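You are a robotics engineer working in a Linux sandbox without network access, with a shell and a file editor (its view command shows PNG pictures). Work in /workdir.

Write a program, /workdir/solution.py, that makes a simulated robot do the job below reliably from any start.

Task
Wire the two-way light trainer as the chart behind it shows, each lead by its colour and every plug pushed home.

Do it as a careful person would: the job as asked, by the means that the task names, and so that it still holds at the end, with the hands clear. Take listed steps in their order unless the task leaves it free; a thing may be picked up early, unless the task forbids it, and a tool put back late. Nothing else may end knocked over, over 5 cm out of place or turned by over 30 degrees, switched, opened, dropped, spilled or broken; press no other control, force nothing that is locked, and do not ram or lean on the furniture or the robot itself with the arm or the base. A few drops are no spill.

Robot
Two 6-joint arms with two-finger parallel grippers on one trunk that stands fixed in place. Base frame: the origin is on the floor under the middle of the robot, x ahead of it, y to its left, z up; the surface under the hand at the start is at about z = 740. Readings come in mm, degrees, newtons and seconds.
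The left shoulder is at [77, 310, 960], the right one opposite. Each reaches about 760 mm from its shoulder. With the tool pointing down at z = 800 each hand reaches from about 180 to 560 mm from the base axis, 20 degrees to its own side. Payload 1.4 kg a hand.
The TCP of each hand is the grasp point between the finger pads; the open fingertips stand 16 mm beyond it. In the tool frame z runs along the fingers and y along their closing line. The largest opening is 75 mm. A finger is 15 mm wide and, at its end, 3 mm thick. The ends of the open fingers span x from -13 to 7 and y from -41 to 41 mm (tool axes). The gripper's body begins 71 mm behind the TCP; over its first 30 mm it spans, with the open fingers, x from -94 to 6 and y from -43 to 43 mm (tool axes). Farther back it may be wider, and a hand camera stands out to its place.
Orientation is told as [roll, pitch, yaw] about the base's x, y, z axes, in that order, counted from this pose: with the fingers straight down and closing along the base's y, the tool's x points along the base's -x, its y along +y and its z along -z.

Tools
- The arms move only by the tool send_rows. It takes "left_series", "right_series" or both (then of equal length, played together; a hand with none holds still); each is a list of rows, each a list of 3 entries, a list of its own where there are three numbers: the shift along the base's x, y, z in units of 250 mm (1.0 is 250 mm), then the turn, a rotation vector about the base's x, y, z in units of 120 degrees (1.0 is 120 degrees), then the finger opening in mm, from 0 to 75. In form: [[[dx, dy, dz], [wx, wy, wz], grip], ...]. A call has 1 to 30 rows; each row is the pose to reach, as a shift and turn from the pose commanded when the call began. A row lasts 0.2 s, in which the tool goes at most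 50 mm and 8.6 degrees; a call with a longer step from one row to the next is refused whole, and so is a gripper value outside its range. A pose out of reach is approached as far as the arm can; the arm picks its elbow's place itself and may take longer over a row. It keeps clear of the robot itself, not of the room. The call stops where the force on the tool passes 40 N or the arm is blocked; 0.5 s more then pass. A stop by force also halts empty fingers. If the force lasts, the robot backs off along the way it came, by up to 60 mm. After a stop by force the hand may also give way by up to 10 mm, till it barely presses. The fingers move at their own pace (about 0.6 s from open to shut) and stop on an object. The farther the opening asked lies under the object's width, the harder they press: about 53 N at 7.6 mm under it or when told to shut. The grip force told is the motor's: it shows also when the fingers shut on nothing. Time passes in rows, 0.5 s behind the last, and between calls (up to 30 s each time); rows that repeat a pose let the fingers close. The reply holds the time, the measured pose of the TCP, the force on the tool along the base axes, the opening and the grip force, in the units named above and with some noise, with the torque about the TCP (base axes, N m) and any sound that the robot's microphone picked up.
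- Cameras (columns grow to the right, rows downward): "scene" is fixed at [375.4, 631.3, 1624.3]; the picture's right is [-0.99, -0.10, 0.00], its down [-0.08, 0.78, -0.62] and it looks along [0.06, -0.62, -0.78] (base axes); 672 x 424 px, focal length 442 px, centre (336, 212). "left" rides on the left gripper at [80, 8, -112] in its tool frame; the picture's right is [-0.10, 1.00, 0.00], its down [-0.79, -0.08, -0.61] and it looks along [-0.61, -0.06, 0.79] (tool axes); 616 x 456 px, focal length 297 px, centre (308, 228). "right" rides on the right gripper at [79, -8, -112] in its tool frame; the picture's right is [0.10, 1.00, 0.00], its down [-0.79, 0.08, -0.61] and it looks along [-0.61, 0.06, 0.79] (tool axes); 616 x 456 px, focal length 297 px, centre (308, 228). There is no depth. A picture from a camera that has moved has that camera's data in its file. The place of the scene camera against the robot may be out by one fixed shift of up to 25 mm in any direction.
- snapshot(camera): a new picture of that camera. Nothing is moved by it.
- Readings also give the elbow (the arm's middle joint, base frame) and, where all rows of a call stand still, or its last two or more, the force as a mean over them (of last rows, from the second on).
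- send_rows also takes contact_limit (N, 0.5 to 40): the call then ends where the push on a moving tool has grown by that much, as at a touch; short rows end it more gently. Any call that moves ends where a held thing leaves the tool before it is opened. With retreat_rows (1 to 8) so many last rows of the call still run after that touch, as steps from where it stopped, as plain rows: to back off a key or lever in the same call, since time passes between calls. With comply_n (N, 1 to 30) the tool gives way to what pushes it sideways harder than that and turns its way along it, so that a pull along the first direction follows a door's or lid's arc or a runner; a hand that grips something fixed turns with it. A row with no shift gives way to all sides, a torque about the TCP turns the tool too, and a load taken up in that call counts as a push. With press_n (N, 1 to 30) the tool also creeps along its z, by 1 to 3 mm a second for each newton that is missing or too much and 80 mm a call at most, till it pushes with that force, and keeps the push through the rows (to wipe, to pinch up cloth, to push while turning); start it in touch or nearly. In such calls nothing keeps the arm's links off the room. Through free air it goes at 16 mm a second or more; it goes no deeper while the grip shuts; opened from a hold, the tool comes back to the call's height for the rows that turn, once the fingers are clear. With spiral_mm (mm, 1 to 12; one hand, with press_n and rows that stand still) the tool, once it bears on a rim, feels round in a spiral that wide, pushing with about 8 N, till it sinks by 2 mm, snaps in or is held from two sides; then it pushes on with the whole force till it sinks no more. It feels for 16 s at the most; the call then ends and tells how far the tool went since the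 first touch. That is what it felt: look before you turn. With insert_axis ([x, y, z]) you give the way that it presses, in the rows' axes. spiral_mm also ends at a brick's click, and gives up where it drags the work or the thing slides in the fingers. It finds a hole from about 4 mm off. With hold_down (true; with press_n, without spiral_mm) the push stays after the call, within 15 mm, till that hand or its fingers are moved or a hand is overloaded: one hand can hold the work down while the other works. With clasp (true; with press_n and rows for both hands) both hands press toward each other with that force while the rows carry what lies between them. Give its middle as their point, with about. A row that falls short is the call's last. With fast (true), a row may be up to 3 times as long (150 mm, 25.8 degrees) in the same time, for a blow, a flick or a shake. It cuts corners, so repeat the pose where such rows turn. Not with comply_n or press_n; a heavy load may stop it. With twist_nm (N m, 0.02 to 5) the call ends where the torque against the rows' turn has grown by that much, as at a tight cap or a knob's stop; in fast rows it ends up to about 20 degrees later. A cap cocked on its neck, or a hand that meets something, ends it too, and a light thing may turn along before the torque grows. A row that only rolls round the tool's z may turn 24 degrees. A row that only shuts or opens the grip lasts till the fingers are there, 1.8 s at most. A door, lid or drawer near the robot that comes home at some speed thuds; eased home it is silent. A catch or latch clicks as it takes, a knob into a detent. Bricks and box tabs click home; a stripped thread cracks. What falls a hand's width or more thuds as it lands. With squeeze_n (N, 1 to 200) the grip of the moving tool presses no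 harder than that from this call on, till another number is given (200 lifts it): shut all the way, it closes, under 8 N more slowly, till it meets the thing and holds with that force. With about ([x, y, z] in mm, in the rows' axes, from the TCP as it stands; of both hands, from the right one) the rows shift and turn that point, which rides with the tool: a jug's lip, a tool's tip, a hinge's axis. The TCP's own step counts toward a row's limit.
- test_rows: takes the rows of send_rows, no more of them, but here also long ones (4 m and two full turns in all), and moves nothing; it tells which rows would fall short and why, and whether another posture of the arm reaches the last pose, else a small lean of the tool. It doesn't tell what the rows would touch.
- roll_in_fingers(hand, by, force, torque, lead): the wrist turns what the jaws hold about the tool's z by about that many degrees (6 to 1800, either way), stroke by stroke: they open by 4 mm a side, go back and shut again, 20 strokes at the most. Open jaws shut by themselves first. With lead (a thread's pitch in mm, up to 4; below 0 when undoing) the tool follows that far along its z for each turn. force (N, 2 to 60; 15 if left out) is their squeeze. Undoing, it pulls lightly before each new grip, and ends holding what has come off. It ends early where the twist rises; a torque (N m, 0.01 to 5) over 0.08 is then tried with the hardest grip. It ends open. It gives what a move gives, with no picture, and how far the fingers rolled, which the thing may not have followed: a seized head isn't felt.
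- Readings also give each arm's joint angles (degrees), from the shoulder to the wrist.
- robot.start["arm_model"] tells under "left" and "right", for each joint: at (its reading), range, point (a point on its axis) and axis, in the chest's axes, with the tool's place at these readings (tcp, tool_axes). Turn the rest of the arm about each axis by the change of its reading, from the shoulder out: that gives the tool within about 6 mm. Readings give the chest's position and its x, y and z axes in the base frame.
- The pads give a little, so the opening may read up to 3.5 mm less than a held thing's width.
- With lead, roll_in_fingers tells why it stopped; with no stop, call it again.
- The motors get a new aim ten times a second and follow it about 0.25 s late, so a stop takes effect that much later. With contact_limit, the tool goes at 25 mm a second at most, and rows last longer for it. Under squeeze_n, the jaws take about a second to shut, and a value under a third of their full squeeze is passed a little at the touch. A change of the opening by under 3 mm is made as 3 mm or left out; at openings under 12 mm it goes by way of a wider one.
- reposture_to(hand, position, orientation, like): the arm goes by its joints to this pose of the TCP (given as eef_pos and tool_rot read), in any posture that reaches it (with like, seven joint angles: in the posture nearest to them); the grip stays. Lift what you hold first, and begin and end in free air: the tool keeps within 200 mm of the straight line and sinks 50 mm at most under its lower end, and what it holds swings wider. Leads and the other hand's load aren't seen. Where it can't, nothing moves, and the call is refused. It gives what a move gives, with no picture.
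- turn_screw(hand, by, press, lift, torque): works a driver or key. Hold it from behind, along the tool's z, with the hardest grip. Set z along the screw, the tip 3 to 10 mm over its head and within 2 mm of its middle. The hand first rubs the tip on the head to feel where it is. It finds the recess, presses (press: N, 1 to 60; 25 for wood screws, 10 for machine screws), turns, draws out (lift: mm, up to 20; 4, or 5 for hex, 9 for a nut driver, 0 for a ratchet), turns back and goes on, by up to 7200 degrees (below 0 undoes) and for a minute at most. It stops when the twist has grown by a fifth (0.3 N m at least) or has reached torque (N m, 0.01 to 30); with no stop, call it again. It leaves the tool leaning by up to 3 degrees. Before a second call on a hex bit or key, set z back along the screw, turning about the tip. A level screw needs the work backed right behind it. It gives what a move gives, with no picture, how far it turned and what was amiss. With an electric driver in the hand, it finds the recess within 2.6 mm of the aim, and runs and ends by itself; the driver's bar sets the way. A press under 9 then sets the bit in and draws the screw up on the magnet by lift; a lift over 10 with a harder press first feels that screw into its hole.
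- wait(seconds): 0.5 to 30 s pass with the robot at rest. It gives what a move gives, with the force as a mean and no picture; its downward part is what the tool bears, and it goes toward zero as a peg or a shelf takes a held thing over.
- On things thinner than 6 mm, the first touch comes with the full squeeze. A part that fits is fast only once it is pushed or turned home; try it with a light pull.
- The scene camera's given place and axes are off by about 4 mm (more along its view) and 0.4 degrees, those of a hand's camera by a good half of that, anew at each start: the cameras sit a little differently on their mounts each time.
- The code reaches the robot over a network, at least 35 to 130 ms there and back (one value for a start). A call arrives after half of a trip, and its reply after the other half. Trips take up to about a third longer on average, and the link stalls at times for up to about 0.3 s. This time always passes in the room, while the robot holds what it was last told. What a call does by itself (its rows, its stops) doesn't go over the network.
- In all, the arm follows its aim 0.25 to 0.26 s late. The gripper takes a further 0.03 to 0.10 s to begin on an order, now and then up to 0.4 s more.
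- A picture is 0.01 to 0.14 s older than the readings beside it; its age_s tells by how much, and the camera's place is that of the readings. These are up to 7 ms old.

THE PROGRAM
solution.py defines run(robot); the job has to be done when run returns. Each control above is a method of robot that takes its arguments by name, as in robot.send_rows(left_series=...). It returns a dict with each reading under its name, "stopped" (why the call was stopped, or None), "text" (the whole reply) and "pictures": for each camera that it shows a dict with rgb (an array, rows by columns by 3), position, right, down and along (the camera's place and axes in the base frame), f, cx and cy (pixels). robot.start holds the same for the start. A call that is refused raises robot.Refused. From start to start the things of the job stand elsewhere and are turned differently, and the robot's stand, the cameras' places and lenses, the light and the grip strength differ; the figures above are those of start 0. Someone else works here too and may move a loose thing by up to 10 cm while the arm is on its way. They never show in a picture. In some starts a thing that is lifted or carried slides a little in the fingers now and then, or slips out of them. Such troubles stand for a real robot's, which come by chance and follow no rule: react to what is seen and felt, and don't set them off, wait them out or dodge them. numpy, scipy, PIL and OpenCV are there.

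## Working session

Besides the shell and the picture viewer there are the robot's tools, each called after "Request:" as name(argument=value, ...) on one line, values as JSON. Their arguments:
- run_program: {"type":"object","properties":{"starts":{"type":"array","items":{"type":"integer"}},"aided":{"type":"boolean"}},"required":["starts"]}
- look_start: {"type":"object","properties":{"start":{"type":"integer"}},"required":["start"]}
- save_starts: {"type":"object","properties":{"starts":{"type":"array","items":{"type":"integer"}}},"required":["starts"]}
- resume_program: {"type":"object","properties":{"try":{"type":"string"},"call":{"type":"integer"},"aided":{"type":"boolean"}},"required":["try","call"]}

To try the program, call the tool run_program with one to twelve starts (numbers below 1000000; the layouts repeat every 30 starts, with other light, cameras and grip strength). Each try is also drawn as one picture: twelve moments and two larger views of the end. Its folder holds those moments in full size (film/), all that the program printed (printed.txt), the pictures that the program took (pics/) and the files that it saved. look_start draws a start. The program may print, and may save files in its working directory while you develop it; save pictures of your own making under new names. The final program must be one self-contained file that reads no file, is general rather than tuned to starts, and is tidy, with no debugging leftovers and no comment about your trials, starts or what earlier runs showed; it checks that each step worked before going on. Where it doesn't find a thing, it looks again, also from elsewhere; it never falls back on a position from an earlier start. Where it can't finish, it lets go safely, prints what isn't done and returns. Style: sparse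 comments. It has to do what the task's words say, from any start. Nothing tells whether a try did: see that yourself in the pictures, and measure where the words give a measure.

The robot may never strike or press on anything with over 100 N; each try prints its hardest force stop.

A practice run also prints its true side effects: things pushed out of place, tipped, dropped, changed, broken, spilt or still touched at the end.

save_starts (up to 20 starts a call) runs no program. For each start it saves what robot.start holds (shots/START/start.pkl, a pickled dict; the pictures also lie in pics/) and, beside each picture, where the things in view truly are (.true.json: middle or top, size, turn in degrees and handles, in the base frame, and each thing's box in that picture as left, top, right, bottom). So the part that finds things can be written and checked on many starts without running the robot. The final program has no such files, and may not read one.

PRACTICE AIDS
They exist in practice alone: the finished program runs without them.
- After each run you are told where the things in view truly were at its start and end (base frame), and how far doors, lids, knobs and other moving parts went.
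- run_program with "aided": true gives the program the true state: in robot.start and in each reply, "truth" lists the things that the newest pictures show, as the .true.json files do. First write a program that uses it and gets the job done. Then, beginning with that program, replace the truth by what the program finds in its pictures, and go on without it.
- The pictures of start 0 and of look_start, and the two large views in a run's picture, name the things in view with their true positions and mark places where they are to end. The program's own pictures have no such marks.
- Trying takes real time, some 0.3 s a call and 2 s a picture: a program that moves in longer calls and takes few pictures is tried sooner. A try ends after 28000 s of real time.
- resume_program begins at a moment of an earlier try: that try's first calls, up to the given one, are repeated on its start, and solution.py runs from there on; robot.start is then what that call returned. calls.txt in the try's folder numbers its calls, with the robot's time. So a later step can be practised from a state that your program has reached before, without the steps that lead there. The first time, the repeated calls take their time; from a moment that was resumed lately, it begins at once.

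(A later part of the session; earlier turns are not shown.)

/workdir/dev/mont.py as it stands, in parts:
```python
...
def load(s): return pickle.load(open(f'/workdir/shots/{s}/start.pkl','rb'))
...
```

```bash
cd /workdir; for s in 0 1; do grep -A48 -m1 '^wait' runs/005_start$s/printed.txt | grep -v snap | cut -c1-110 | sed 's/w \[0. 0. 0.\]//; s/ right d//' | awk -F'F' '{print $1}' > /tmp/s$s; done; paste /tmp/s0 /tmp/s1
```

```text
wait [398.4, -160.5, 830.3] [-0.1, -19.7, 0.1] [23.3, 21.4, 0.0, 114.4, 26.1, 97.8, 22.0]	wait [398.5, -161.5, 829.3] [-0.2, -19.5, 0.4] [23.2, 21.5, 0.0, 114.5, 26.0, 97.7, 21.7]
wait [398.4, -160.5, 830.3] [-0.1, -19.7, 0.1] [23.3, 21.4, 0.0, 114.4, 26.1, 97.8, 22.0]	wait [398.5, -161.5, 829.3] [-0.2, -19.5, 0.4] [23.2, 21.5, 0.0, 114.5, 26.0, 97.7, 21.7]
wait [398.4, -160.5, 830.3] [-0.1, -19.7, 0.1] [23.3, 21.4, 0.0, 114.4, 26.1, 97.8, 22.0]	wait [398.5, -161.5, 829.3] [-0.2, -19.5, 0.4] [23.2, 21.5, 0.0, 114.5, 26.0, 97.7, 21.7]
 [1. 0. 0.]  -> [400.5, -160.0, 831.1] [0.0, -19.9, 0.0] 	 [1. 0. 0.]  -> [399.9, -160.8, 829.9] [-0.2, -19.7, 0.3] 
 [1. 0. 0.]  -> [401.4, -159.9, 830.8] [0.0, -19.9, 0.0] 	 [1. 0. 0.]  -> [400.8, -160.4, 829.4] [-0.2, -19.7, 0.3] 
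 [1. 0. 0.]  -> [401.1, -159.5, 830.3] [-0.1, -19.8, 0.0] 	 [1. 0. 0.]  -> [402.3, -159.9, 830.2] [-0.1, -19.8, 0.3] 
 [1. 0. 0.]  -> [403.4, -159.3, 831.2] [0.0, -20.0, -0.1] 	 [1. 0. 0.]  -> [402.9, -159.7, 829.7] [-0.1, -19.8, 0.3] 
 [1. 0. 0.]  -> [403.1, -159.6, 830.4] [0.0, -19.9, -0.1] 	 [1. 0. 0.]  -> [404.2, -159.6, 829.9] [-0.1, -19.9, 0.2] 
 [1. 0. 0.]  -> [404.4, -159.4, 831.3] [0.0, -20.1, -0.1] 	 [1. 0. 0.]  -> [407.5, -158.6, 830.7] [0.1, -20.1, 0.1] 
 [-1.  0.  0.]  -> [404.3, -159.3, 831.3] [0.0, -20.1, -0.1] 	 [-1.  0.  0.]  -> [407.7, -159.1, 830.8] [0.1, -20.1, 0.0] 
 [-1.  0.  0.]  -> [404.3, -159.3, 831.3] [0.0, -20.1, -0.1] 	 [-1.  0.  0.]  -> [407.1, -157.9, 831.1] [0.1, -20.2, 0.2] 
 [-1.  0.  0.]  -> [403.9, -158.6, 830.8] [0.0, -20.1, 0.0] 	 [-1.  0.  0.]  -> [407.1, -157.8, 831.0] [0.1, -20.1, 0.1] 
 [-1.  0.  0.]  -> [403.9, -158.6, 830.9] [0.1, -20.1, 0.0] 	 [-1.  0.  0.]  -> [407.0, -157.8, 831.0] [0.1, -20.1, 0.1] 
 [-1.  0.  0.]  -> [403.9, -158.5, 831.0] [0.1, -20.1, 0.0] 	 [-1.  0.  0.]  -> [405.3, -158.0, 830.1] [0.1, -19.9, 0.1] 
 [-1.  0.  0.]  -> [403.4, -158.6, 830.7] [0.0, -20.0, 0.0] 	 [-1.  0.  0.]  -> [404.3, -158.4, 829.3] [0.0, -19.8, 0.0] 
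 [0. 1. 0.]  -> [403.3, -157.9, 830.8] [0.0, -20.0, 0.0] 	 [0. 1. 0.]  -> [404.3, -158.4, 829.3] [0.0, -19.8, 0.0] 
 [0. 1. 0.]  -> [403.3, -158.0, 830.9] [0.0, -20.0, 0.0] 	 [0. 1. 0.]  -> [403.8, -156.9, 829.2] [0.1, -19.8, -0.1] 
 [0. 1. 0.]  -> [402.8, -156.9, 830.9] [0.1, -20.0, 0.0] 	 [0. 1. 0.]  -> [403.5, -155.9, 829.1] [0.2, -19.8, -0.1] 
 [0. 1. 0.]  -> [402.5, -155.6, 830.6] [0.1, -20.0, 0.0] 	 [0. 1. 0.]  -> [403.0, -154.9, 829.1] [0.2, -19.8, -0.1] 
 [0. 1. 0.]  -> [402.0, -154.6, 830.6] [0.1, -20.1, 0.0] 	 [0. 1. 0.]  -> [402.9, -154.6, 829.0] [0.2, -19.8, -0.1] 
 [0. 1. 0.]  -> [401.5, -153.2, 830.9] [0.1, -20.1, 0.0] 	 [0. 1. 0.]  -> [402.5, -153.2, 829.3] [0.2, -19.8, -0.1] 
 [ 0. -1.  0.]  -> [401.6, -153.3, 830.9] [0.1, -20.1, 0.0] 	 [ 0. -1.  0.]  -> [402.6, -153.3, 829.3] [0.2, -19.8, -0.1] 
 [ 0. -1.  0.]  -> [401.7, -153.6, 830.9] [0.1, -20.1, 0.0] 	 [ 0. -1.  0.]  -> [402.7, -153.8, 829.4] [0.2, -19.8, -0.1] 
 [ 0. -1.  0.]  -> [402.0, -154.4, 830.9] [0.1, -20.1, -0.1] 	 [ 0. -1.  0.]  -> [402.8, -154.2, 829.3] [0.2, -19.8, -0.2] 
 [ 0. -1.  0.]  -> [402.5, -155.2, 830.9] [0.1, -20.1, -0.2] 	 [ 0. -1.  0.]  -> [403.2, -155.1, 829.1] [0.2, -19.8, -0.3] 
 [ 0. -1.  0.]  -> [401.6, -155.4, 830.2] [0.0, -20.0, -0.2] 	 [ 0. -1.  0.]  -> [403.3, -155.2, 829.1] [0.2, -19.8, -0.3] 
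 [ 0. -1.  0.]  -> [401.7, -155.5, 830.2] [0.0, -20.0, -0.2] 	 [ 0. -1.  0.]  -> [403.3, -155.3, 829.1] [0.2, -19.8, -0.3] 
 [0. 0. 1.]  -> [401.3, -155.6, 830.0] [0.0, -20.0, -0.2] 	 [0. 0. 1.]  -> [403.3, -155.3, 829.1] [0.2, -19.8, -0.3] 
 [0. 0. 1.]  -> [401.3, -155.7, 830.1] [0.0, -20.0, -0.2] 	 [0. 0. 1.]  -> [403.1, -155.5, 829.1] [0.2, -19.8, -0.3] 
 [0. 0. 1.]  -> [401.2, -155.8, 830.1] [0.0, -20.0, -0.2] 	 [0. 0. 1.]  -> [402.9, -155.6, 829.1] [0.2, -19.7, -0.3] 
 [0. 0. 1.]  -> [401.2, -155.7, 830.1] [0.0, -20.0, -0.2] 	 [0. 0. 1.]  -> [402.1, -155.8, 829.2] [0.1, -19.6, -0.3] 
 [0. 0. 1.]  -> [401.0, -156.4, 829.8] [-0.1, -19.8, -0.2] 	 [0. 0. 1.]  -> [401.6, -156.1, 829.1] [0.0, -19.4, -0.3] 
 [0. 0. 1.]  -> [400.5, -156.5, 830.0] [-0.1, -19.7, -0.2] 	 [0. 0. 1.]  -> [401.4, -156.1, 830.5] [0.1, -19.5, -0.3] 
 [ 0.  0. -1.]  -> [400.7, -157.4, 829.9] [-0.1, -19.7, -0.3] 	 [ 0.  0. -1.]  -> [401.4, -156.0, 830.4] [0.1, -19.5, -0.3] 
 [ 0.  0. -1.]  -> [400.6, -157.4, 829.9] [-0.1, -19.7, -0.3] 	 [ 0.  0. -1.]  -> [401.4, -156.1, 830.4] [0.0, -19.5, -0.3] 
 [ 0.  0. -1.]  -> [400.7, -157.3, 829.8] [-0.1, -19.7, -0.3] 	 [ 0.  0. -1.]  -> [401.5, -156.2, 830.3] [0.1, -19.4, -0.3] 
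 [ 0.  0. -1.]  -> [401.2, -157.1, 829.9] [-0.1, -19.8, -0.3] 	 [ 0.  0. -1.]  -> [401.5, -156.2, 830.1] [0.1, -19.5, -0.3] 
 [ 0.  0. -1.]  -> [401.6, -156.4, 829.8] [0.0, -20.0, -0.3] 	 [ 0.  0. -1.]  -> [402.2, -157.0, 830.0] [0.1, -19.6, -0.4] 
 [ 0.  0. -1.]  -> [401.0, -156.9, 828.8] [0.0, -20.0, -0.3] 	 [ 0.  0. -1.]  -> [402.7, -156.7, 829.8] [0.2, -19.7, -0.4] 
 [0. 0. 0.]  -> [401.0, -156.9, 828.8] [0.0, -20.0, -0.3] 	 [0. 0. 0.]  -> [402.7, -156.7, 829.9] [0.2, -19.7, -0.4] 
 [0. 0. 0.]  -> [401.0, -156.9, 828.8] [0.0, -20.0, -0.3] 	 [0. 0. 0.]  -> [402.7, -156.7, 829.9] [0.2, -19.7, -0.4] 
 [0. 0. 0.]  -> [401.0, -156.9, 828.8] [0.0, -20.0, -0.3] 	 [0. 0. 0.]  -> [402.7, -156.7, 829.9] [0.2, -19.7, -0.4] 
 [0. 0. 0.]  -> [401.0, -156.9, 828.8] [0.0, -20.0, -0.3] 	 [0. 0. 0.]  -> [402.7, -156.7, 829.9] [0.2, -19.7, -0.4] 
```

```bash
cd /workdir; cat > dev/kin.py <<'E'
import numpy as np
from scipy.spatial.transform import Rotation as Rot
R0=np.diag([-1.,1.,-1.])
def rpy(r,p,y): return Rot.from_euler('xyz',[r,p,y],degrees=True).as_matrix()@R0
def rv(R): return Rot.from_matrix(R).as_rotvec()
def ex(w): return Rot.from_rotvec(w).as_matrix()
J=[0,1,3,4,5,6]
class Kin:
    def __init__(s,start,h):
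        m=start['arm_model'][h]; s.q0=np.array(m['at'])[J]; s.pt=np.array(m['point'])[J]+start['chest position']; a=np.array(m['axis'])[J]; s.ax=a/np.linalg.norm(a,axis=1)[:,None]
        s.tcp=np.array(m['tcp'])+start['chest position']; s.R=Rot.from_matrix(np.array(m['tool_axes']).T).as_matrix(); s.lim=np.array(m['range'])[J]
    def fk(s,q,jac=False):
        R=np.eye(3); t=np.zeros(3); A=[];P=[]
        for i in range(6):
            A.append(R@s.ax[i]); P.append(R@s.pt[i]+t)
            Ri=ex(s.ax[i]*np.radians(q[i]-s.q0[i])); t=t+R@(s.pt[i]-Ri@s.pt[i]); R=R@Ri
        p=R@s.tcp+t
        if jac:
            A=np.array(A);P=np.array(P)
            return p,R@s.R,np.vstack([np.cross(A,p-P).T*np.pi/180,A.T])
        return p,R@s.R
    def ik(s,p,R,q):
        q=np.array(q,float)
        for i in range(30):
            p0,Rr,Jm=s.fk(q,True); e=np.r_[p-p0,np.degrees(rv(R@Rr.T))]
            if np.abs(e).max()<1e-3: break
            d=np.linalg.solve(Jm,e); q+=d*min(1,20/np.abs(d).max())
        return q
E
cat > dev/an1.py <<'E'
import sys; sys.path.insert(0,'dev')
from kin import *; import pickle
np.set_printoptions(precision=2,suppress=True,linewidth=160)
for st in (0,1):
  start=pickle.load(open(f'shots/{st}/start.pkl','rb')); L=pickle.load(open(f'runs/005_start{st}/log.pkl','rb'))
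  for h in ('right',):
    K=Kin(start,h); pc=np.array(start[h+'_eef_pos']); Rc=rpy(*start[h+'_tool_rot']); qp=K.q0; n=0
    for t,r,k in L:
        if t=='move' and k['h']==h:
            pc=pc+k['d']; Rc=ex(np.radians(k['w']))@Rc
            q=np.array(r[h+'_joint angles'])[J]; p,R=K.fk(q); qc=K.ik(pc,Rc,q); q2=K.ik(np.array(r[h+'_eef_pos']),rpy(*r[h+'_tool_rot']),q); n+=1
            if n<16 or (26<n<52 and st==0): print('fk',p-r[h+'_eef_pos'],'dq',(q2-qp).round(1),'err',qc-q2)
            qp=q2
E
python3 dev/an1.py
```

```text
fk [0.05 0.17 0.2 ] dq [-48.   -8.   10.9  -1.2   0.4 -47.8] err [ 0.3   0.43 -0.83 -0.18 -0.45  0.1 ]
fk [ 0.02  0.24 -0.02] dq [ 46.8  18.6  -4.  -15.6  -0.8  46.5] err [ 0.3  -0.2   0.02 -0.14  0.49  0.3 ]
fk [ 0.34 -0.02  0.28] dq [ -6.1  -1.   22.  -44.   -7.4 -12. ] err [-0.6  -0.28  0.72 -0.51 -0.46 -0.69]
fk [-0.24  0.31 -0.03] dq [ -3.3  -7.7   2.7  19.4  20.3 -19.1] err [ 0.07 -0.84  0.42  0.32  0.49 -0.38]
fk [0.12 0.37 0.17] dq [ 21.1   8.9  -9.  -10.5   4.3  41.3] err [ 0.08  0.37  0.06 -0.69  0.52  0.34]
fk [ 0.08  0.28 -0.05] dq [  9.1   2.9 -11.7  15.9  -4.1 -11.9] err [ 0.27  0.17  0.13  0.02 -0.25 -0.17]
fk [0.42 0.26 0.31] dq [-49.1 -20.6  30.5 -18.7 -27.2 -70.6] err [ 0.1   0.79 -0.72 -0.06 -0.28 -0.24]
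fk [ 0.2   0.09 -0.28] dq [ 28.3   7.1 -11.5  14.2   4.6  41.5] err [ 0.02  0.82 -0.25 -0.21  0.33  0.3 ]
fk [ 0.17  0.03 -0.09] dq [ 23.6  37.5 -51.9  25.4  26.3  45.2] err [ 0.33  0.64 -0.62  0.67  0.48  0.44]
fk [-0.56 -0.17 -0.08] dq [-23.9 -40.9  53.1 -26.1 -15.7 -39.2] err [-0.4  -0.87  0.62 -0.   -0.39 -0.58]
fk [-0.12  0.17 -0.12] dq [ 12.9  15.8 -16.2 -10.9   1.1  22.7] err [ 0.64  0.25 -0.   -0.58  0.63  0.77]
fk [-0.2  -0.09 -0.04] dq [ 1.  -0.  -1.7 18.2 -6.6 19. ] err [ 0.33 -1.37  0.54 -0.31 -0.36  0.51]
fk [ 0.09 -0.05 -0.21] dq [-1.  -5.2  7.1 -1.4  3.   4.8] err [-0.14 -1.05  1.15 -0.83  0.6   0.51]
fk [0.11 0.17 0.24] dq [ -0.3  -3.1   5.6 -22.3   5.9 -11.2] err [-0.44 -0.81  0.92 -1.1   0.48 -0.49]
fk [-0.01  0.08 -0.06] dq [-26.4 -10.8  13.1   9.1   1.8 -67.6] err [-0.34 -0.67  1.04 -0.31  0.26 -0.29]
fk [-0.   -0.11 -0.15] dq [-0.1  0.1 -0.4  0.  -0.   0. ] err [ 0.16  0.5  -0.25 -0.48  0.34  0.33]
fk [0.09 0.22 0.42] dq [-0.   0.2 -0.2  0.  -0.  -0. ] err [ 0.14  0.47 -0.3  -0.41  0.33  0.31]
fk [ 0.19 -0.27  0.31] dq [ 0.1  0.1 -0.1  0.1  0.1  0.1] err [-0.02  0.51 -0.46 -0.44  0.23  0.14]
fk [ 0.12 -0.21 -0.05] dq [-0.1  0.1 -0.4  0.  -0.  -0. ] err [ 0.03  0.53 -0.3  -0.41  0.23  0.12]
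fk [ 0.   -0.09 -0.48] dq [-0.   0.1  0.1 -0.1 -0.1 -0. ] err [ 0.01  0.62 -0.62 -0.27  0.26  0.09]
fk [ 0.15 -0.38 -0.5 ] dq [-0.   0.  -0.2  0.   0.1 -0. ] err [-0.04  0.79 -0.66 -0.21  0.17  0.07]
fk [ 0.    0.13 -0.5 ] dq [ 0. -0.  0. -0.  0.  0.] err [ 0.01  0.63 -0.42 -0.28  0.18  0.11]
fk [ 0.    0.13 -0.5 ] dq [0. 0. 0. 0. 0. 0.] err [ 0.07  0.46 -0.17 -0.35  0.2   0.17]
fk [0.16 0.03 0.  ] dq [ 0.1  0.   0.1 -0.1  0.   0. ] err [ 0.01  0.25 -0.   -0.31  0.22  0.21]
fk [0.36 0.12 0.52] dq [-0.  -0.   0.  -0.  -0.1 -0. ] err [ 0.11  0.12  0.21 -0.34  0.34  0.32]
fk [0.36 0.02 0.42] dq [ 0. -0. -0.  0.  0.  0.] err [ 0.16 -0.05  0.48 -0.44  0.36  0.36]
fk [ 0.26 -0.14  0.28] dq [0.  0.  0.  0.1 0.1 0.1] err [ 0.19 -0.25  0.72 -0.6   0.31  0.37]
fk [ 0.12 -0.17  0.18] dq [ 0.1  0.  -0.1  0.1  0.   0.1] err [ 0.22 -0.2   0.67 -0.6   0.32  0.41]
fk [ 0.12 -0.07  0.08] dq [-0. -0.  0.  0. -0. -0.] err [ 0.39 -0.1   0.55 -0.56  0.38  0.56]
fk [0.12 0.18 0.08] dq [ 0.2 -0.   0.  -0.  -0.   0.1] err [ 0.38  0.01  0.39 -0.46  0.47  0.56]
fk [ 0.03 -0.03  0.39] dq [ 0.2  0.1 -0.  -0.   0.1  0.2] err [ 0.32 -0.    0.32 -0.39  0.45  0.5 ]
fk [0.03 0.31 0.39] dq [ 0.2 -0.1  0.1 -0.1  0.1  0.2] err [ 0.27  0.15  0.08 -0.22  0.39  0.46]
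fk [ 0.13 -0.01  0.1 ] dq [ 0.2 -0.  -0.1  0.1  0.1  0.2] err [ 0.18  0.24  0.03 -0.27  0.36  0.38]
fk [0.03 0.09 0.1 ] dq [-0.  0. -0.  0. -0. -0.] err [ 0.05  0.15  0.17 -0.33  0.32  0.26]
fk [ 0.19 -0.28  0.1 ] dq [-0.1 -0.   0.  -0.  -0.  -0. ] err [-0.05  0.07  0.27 -0.38  0.29  0.17]
fk [ 0.14 -0.08  0.1 ] dq [-0.1 -0.   0.  -0.  -0.  -0. ] err [-0.06  0.    0.38 -0.43  0.26  0.06]
fk [-0.11  0.13  0.1 ] dq [-0.1  0.  -0.   0.  -0.  -0. ] err [-0.06 -0.1   0.54 -0.5   0.22 -0.04]
fk [-0.01 -0.03 -0.02] dq [ 0.1  0.   0.2 -0.   0.1  0.1] err [-0.26 -0.19  0.5  -0.53  0.11 -0.25]
fk [-0.11  0.07 -0.02] dq [-0.  0. -0.  0. -0. -0.] err [-0.39 -0.27  0.63 -0.59  0.07 -0.37]
fk [0.29 0.17 0.18] dq [ 0.  -0.1  0.1 -0.1  0.   0. ] err [-0.4  -0.34  0.4  -0.3   0.06 -0.38]
fk [-0.29 -0.16  0.  ] dq [-34.8  -9.4  11.7  -2.1   0.8 -34.3] err [-0.25 -0.3  -0.    0.13 -0.39 -0.65]
fk [-0.12  0.06 -0.12] dq [ 46.5  16.   -1.1 -15.2  -1.1  45.7] err [ 0.23  0.76 -0.74 -0.31  0.58  0.23]
fk [0.07 0.35 0.26] dq [ -6.5   0.9  19.3 -44.2  -6.8 -12.3] err [-0.34  0.68  0.59 -0.53 -0.65 -0.37]
fk [0.23 0.23 0.11] dq [ -2.4  -6.8   3.4  19.6  20.1 -17.9] err [-0.19 -0.72  0.48  0.14  0.54 -0.43]
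fk [0.17 0.1  0.35] dq [ 20.3   7.9  -8.1 -11.3   4.6  40.5] err [ 0.01  0.46 -0.68 -0.07  0.24  0.28]
fk [-0.57 -0.1  -0.11] dq [  9.    2.7 -12.5  16.7  -4.5 -11.8] err [ 0.34  0.66 -0.83  0.69 -0.33 -0.43]
fk [-0.42  0.21  0.03] dq [-48.3 -19.7  29.1 -18.8 -26.7 -70.8] err [-0.02  0.23  0.17  0.4  -0.32 -0.13]
fk [-0.53  0.19 -0.01] dq [27.7  6.2 -8.5 13.5  4.1 42. ] err [ 0.24  0.55 -0.75  0.53  0.02  0.36]
fk [-0.12  0.15  0.71] dq [ 23.9  37.4 -54.2  27.1  26.1  44.5] err [ 0.22  0.89 -0.64  0.31  0.58  0.56]
fk [-0.15  0.25  0.22] dq [-24.4 -40.2  53.7 -27.5 -15.3 -38.6] err [-0.2  -0.76  0.67 -0.1  -0.39 -0.78]
fk [-0.06  0.26  0.22] dq [ 13.9  15.2 -15.3 -11.    1.5  22.5] err [ 0.16  0.74 -1.02 -0.03  0.21  0.3 ]
fk [-0.14  0.19  0.41] dq [ 0.1 -0.  -2.7 18.5 -7.3 18.3] err [ 0.13 -0.54 -0.45  0.43 -0.33  0.49]
fk [-0.73 -0.04 -0.1 ] dq [-1.  -4.1  6.6 -0.8  3.5  5. ] err [-0.09 -0.96  0.67 -0.5   0.43  0.74]
fk [-0.17 -0.17 -0.24] dq [ -0.3  -3.8   6.  -23.    5.5 -10.7] err [-0.15 -0.72  0.37 -0.27  0.58 -0.52]
fk [-0.49  0.16  0.11] dq [-25.6 -11.2  13.7   9.9   2.3 -67.6] err [-0.29 -0.42  0.4  -0.19  0.44 -0.37]
```

```bash
cd /workdir; python3 - <<'E'
import cv2,numpy as np
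out=[]
for f in ('013','025'):
    im=cv2.imread(f'runs/004_start0/pics/{f}_right.png'); im=(255*(im/255.)**0.6).astype(np.uint8)
    a=cv2.resize(im[160:456,50:550],None,fx=3,fy=3,interpolation=cv2.INTER_CUBIC)
    for x in range(50,550,50): cv2.line(a,((x-50)*3+1,0),((x-50)*3+1,12),(255,0,255),1); cv2.putText(a,str(x),((x-50)*3,26),0,.5,(255,0,255),1)
    for y in range(200,456,50): cv2.line(a,(0,(y-160)*3+1),(12,(y-160)*3+1),(255,0,255),1); cv2.putText(a,str(y),(14,(y-160)*3),0,.5,(255,0,255),1)
    out.append(a)
cv2.imwrite('dev/t.png',np.vstack(out))
E
```

```text
(no output)
```

View /workdir/dev/t.png

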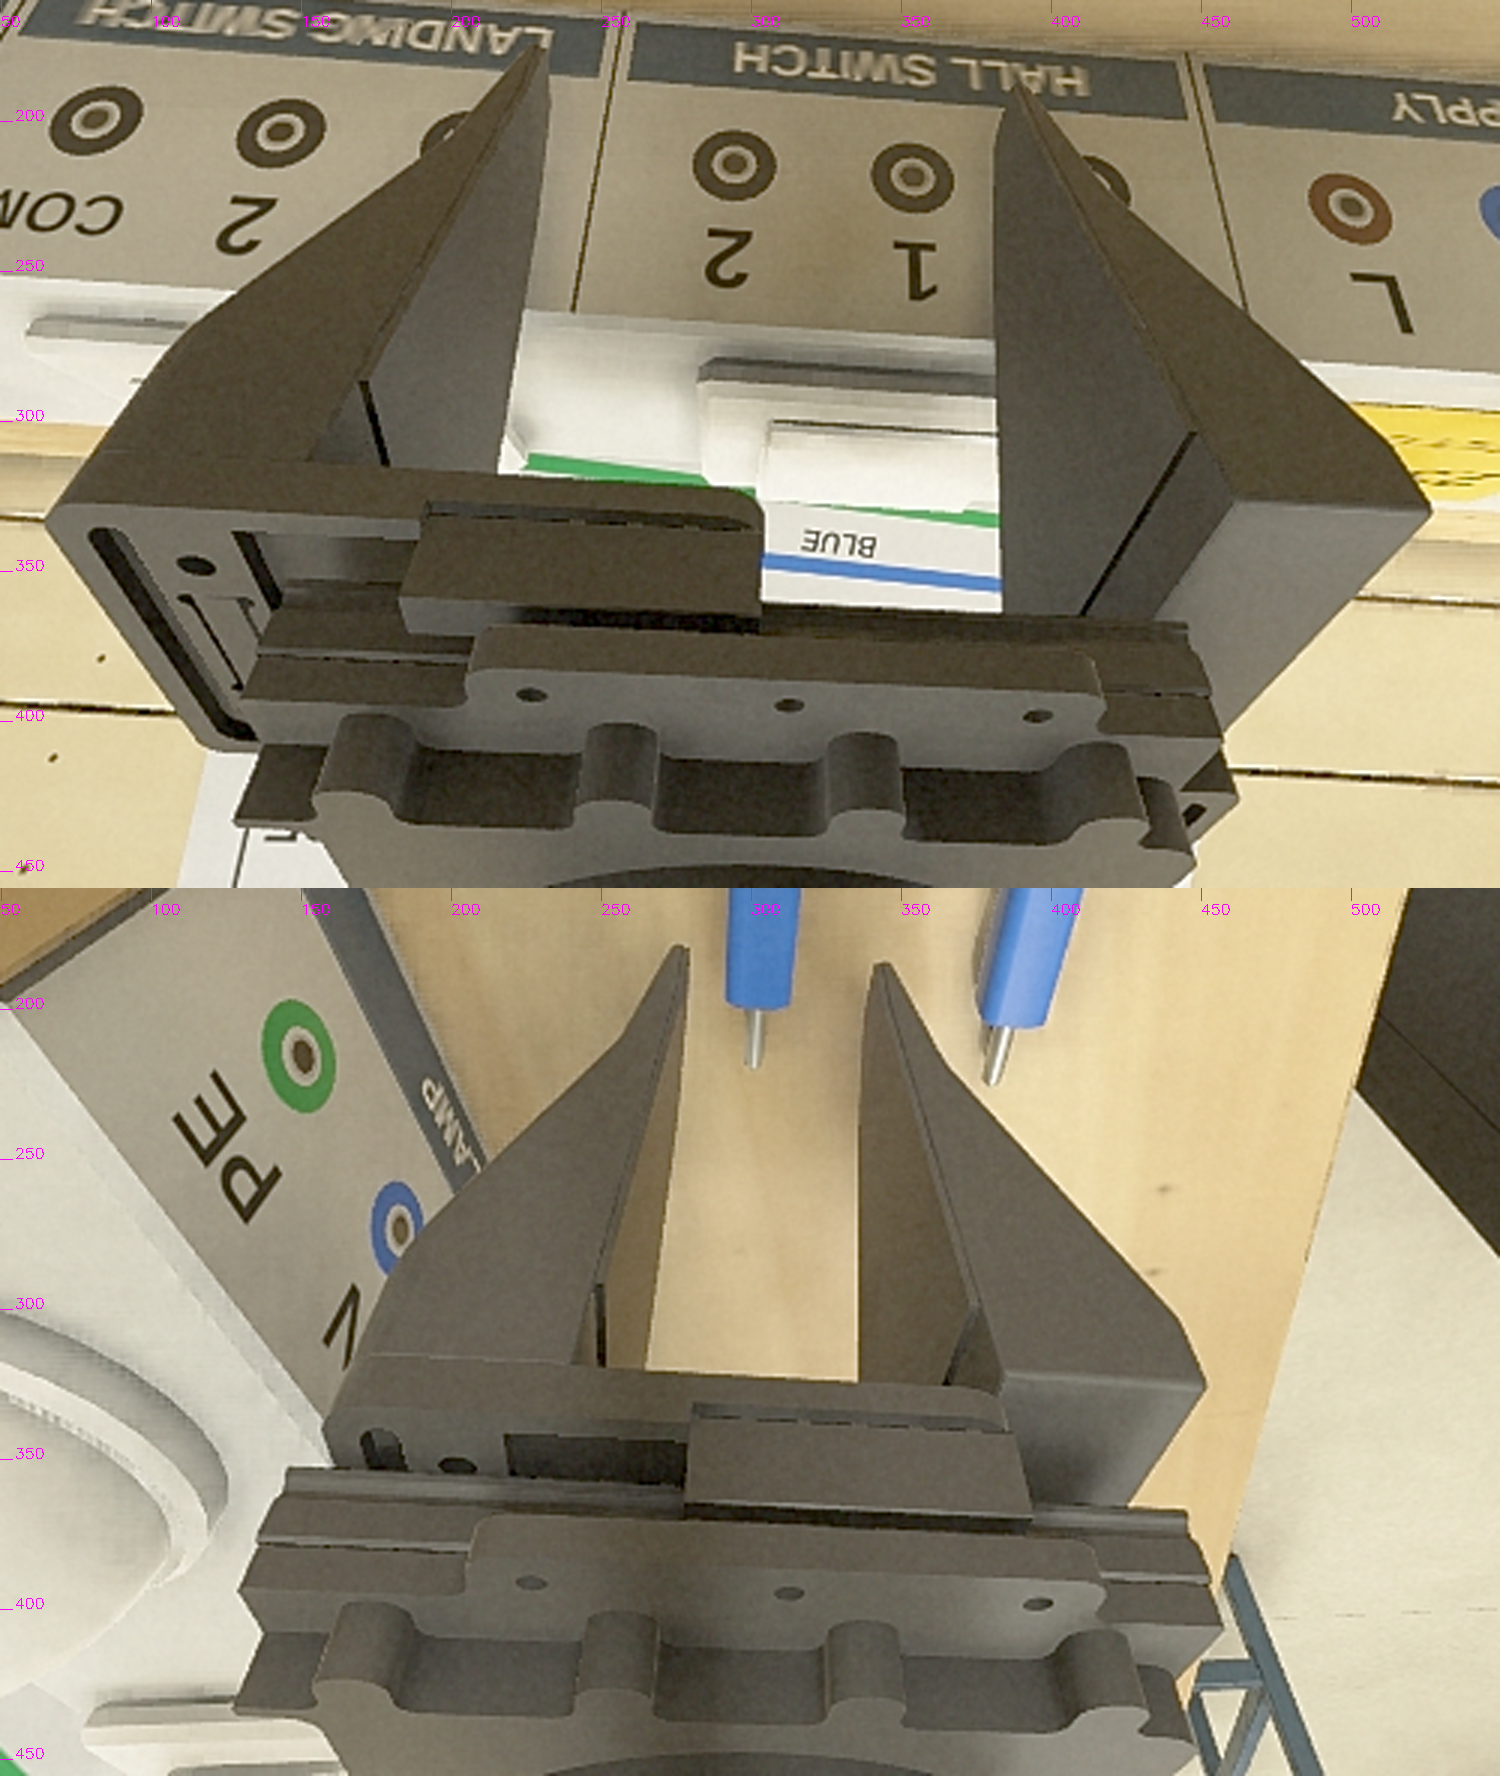

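```bash
cd /workdir; cat > dev/an2.py <<'E'
import sys; sys.path.insert(0,'dev')
from kin import *; import pickle
from scipy.optimize import least_squares
np.set_printoptions(precision=2,suppress=True,linewidth=160)
def mount(start,h):
    c=start['pictures'][h]; R=rpy(*start[h+'_tool_rot']); p=np.array(start[h+'_eef_pos'])
    return np.array([c['right'],c['down'],c['along']])@R, R.T@(c['position']-p), c['f']
for s in range(8):
    st=pickle.load(open(f'shots/{s}/start.pkl','rb'))
    for h in ('left','right'): M,p,f=mount(st,h); print(s,h,p,M[2],M[0],f,st['pictures'][h]['rgb'].shape)
st=pickle.load(open(f'shots/0/start.pkl','rb')); M,p,f=mount(st,'right')
def pr(X): q=M@(X-p); return np.array([f*q[0]/q[2]+308,f*q[1]/q[2]+228])
def px(x,y): return np.array([(x+.5)/3-.5+50,(y+.5)/3-.5+160])
for n,sg,a,b in [('tipo',-1,(533,45),(678,57)),('tipi',-1,(543,47),(689,60)),('knee',-1,(478,122),(622,150)),('baseo',-1,(47,520),(323,535)),('pad',-1,(362,382),(598,395)),('tip',1,(1020,83),(880,75)),('far',1,(995,150),(863,140)),('knee',1,(1075,160),(945,178)),('sh',1,(1385,438),(1180,432)),('baseo',1,(1432,512),(1207,498)),('basei',1,(1232,497),(1003,482)),('pad',1,(1195,433),(977,422))]:
    r=least_squares(lambda X:np.r_[pr(X*[1,sg,1]+[0,sg*74.9/2,0])-px(*a),pr(X*[1,sg,1]+[0,sg*29.5/2,0])-px(*b)],[0,0,0.]); print(n,sg,r.x,r.fun)
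E
python3 dev/an2.py
```

```text
0 left [  80.69    7.64 -112.02] [-0.61 -0.06  0.79] [-0.1  1.  -0. ] 296.8 (456, 616, 3)
0 right [  79.99   -8.28 -111.72] [-0.61  0.06  0.79] [ 0.1  1.  -0. ] 296.8 (456, 616, 3)
1 left [  80.55    7.69 -112.12] [-0.61 -0.06  0.79] [-0.1  1.   0. ] 296.8 (456, 616, 3)
1 right [  79.91   -8.38 -111.62] [-0.61  0.06  0.79] [ 0.1  1.  -0. ] 296.8 (456, 616, 3)
2 left [  80.55    7.85 -111.94] [-0.61 -0.06  0.79] [-0.1  1.   0. ] 296.8 (456, 616, 3)
2 right [  79.93   -8.45 -111.59] [-0.61  0.06  0.79] [0.1 1.  0. ] 296.8 (456, 616, 3)
3 left [  80.78    7.97 -111.61] [-0.61 -0.06  0.79] [-0.1  1.   0. ] 296.8 (456, 616, 3)
3 right [  79.58   -8.41 -111.81] [-0.61  0.06  0.79] [0.1 1.  0. ] 296.8 (456, 616, 3)
4 left [  80.75    7.84 -111.77] [-0.61 -0.06  0.79] [-0.1  1.  -0. ] 296.8 (456, 616, 3)
4 right [  79.76   -8.48 -111.69] [-0.61  0.06  0.79] [ 0.1  1.  -0. ] 296.8 (456, 616, 3)
5 left [  80.59    7.72 -111.92] [-0.61 -0.06  0.79] [-0.1  1.  -0. ] 296.8 (456, 616, 3)
5 right [  80.07   -8.25 -111.87] [-0.61  0.06  0.79] [ 0.1  1.  -0. ] 296.8 (456, 616, 3)
6 left [  80.28    7.88 -111.78] [-0.61 -0.06  0.79] [-0.1  1.   0. ] 296.8 (456, 616, 3)
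6 right [  80.07   -8.24 -111.86] [-0.61  0.06  0.79] [ 0.1  1.  -0. ] 296.8 (456, 616, 3)
7 left [  80.48    7.45 -112.02] [-0.61 -0.06  0.79] [-0.1  1.  -0. ] 296.8 (456, 616, 3)
7 right [  80.12   -8.39 -111.99] [-0.61  0.06  0.79] [ 0.1  1.  -0. ] 296.8 (456, 616, 3)
tipo -1 [10.92  2.2  14.08] [ 0.01 -0.07 -0.01  0.07]
tipi -1 [11.33  0.38 12.82] [-0.01  0.08  0.01 -0.08]
knee -1 [-0.56  9.92  6.03] [-0.22  2.72  0.22 -2.74]
baseo -1 [  7.35  25.44 -68.63] [-0.    0.07  0.   -0.08]
pad -1 [ 10.07   4.22 -53.96] [ 0.02 -0.3  -0.02  0.31]
tip 1 [11.74  0.47 13.1 ] [-0.06  0.67  0.06 -0.66]
far 1 [-1.49 -0.13 13.74] [-0.01  0.12  0.01 -0.12]
knee 1 [-5.64 15.15 14.58] [-0.38  4.73  0.38 -4.69]
sh 1 [  8.01  27.12 -51.72] [-0.07  1.16  0.07 -1.15]
baseo 1 [  9.75  25.47 -61.47] [ 0.01 -0.14 -0.01  0.14]
basei 1 [  9.31   5.76 -60.73] [ 0.02 -0.26 -0.02  0.26]
pad 1 [ 10.14   4.25 -54.13] [-0.03  0.45  0.03 -0.44]
```

```bash
cd /workdir; cat >> dev/an2.py <<'E'
print('edge')
for sg,pts in ((1,[(1020,83),(1003,112),(995,150),(996,300),(998,450),(1002,612),(1083,615),(1195,433)]),(-1,[(543,47),(550,90),(548,130),(524,310),(498,473)])):
  for a in pts:
    u=px(*a); d=M.T@np.array([(u[0]-308)/f,(u[1]-228)/f,1]); t=(sg*74.9/2-p[1])/d[1]; print(sg,a,p+t*d)
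E
python3 dev/an2.py | sed -n '/edge/,$p'; python3 - <<'E'
import cv2,numpy as np,pickle
out=[]
for s,b in ((19,(330,0,540,160)),(10,(170,10,380,170)),(3,(200,30,410,190)),(13,(390,0,600,160))):
    im=pickle.load(open(f'/workdir/shots/{s}/start.pkl','rb'))['pictures']['scene']['rgb'][:,:,::-1]; im=(255*(im/255.)**0.6).astype(np.uint8)
    out.append(cv2.resize(im[b[1]:b[3],b[0]:b[2]],None,fx=3,fy=3,interpolation=cv2.INTER_CUBIC))
cv2.imwrite('/workdir/dev/t.png',np.vstack([np.hstack(out[:2]),np.hstack(out[2:])]))
E
```

```text
edge
1 (1020, 83) [12.68 37.45 12.04]
1 (1003, 112) [ 4.96 37.45 15.73]
1 (995, 150) [-1.7  37.45 14.17]
1 (996, 300) [-17.32  37.45  -6.4 ]
1 (998, 450) [-31.22  37.45 -25.52]
1 (1002, 612) [-44.11  37.45 -44.7 ]
1 (1083, 615) [-17.8   37.45 -58.78]
1 (1195, 433) [ 16.16  37.45 -58.93]
-1 (543, 47) [ 12.2  -37.45  11.3 ]
-1 (550, 90) [  2.96 -37.45  14.03]
-1 (548, 130) [ -2.67 -37.45  10.77]
-1 (524, 310) [-20.45 -37.45 -12.88]
-1 (498, 473) [-32.62 -37.45 -33.87]
```

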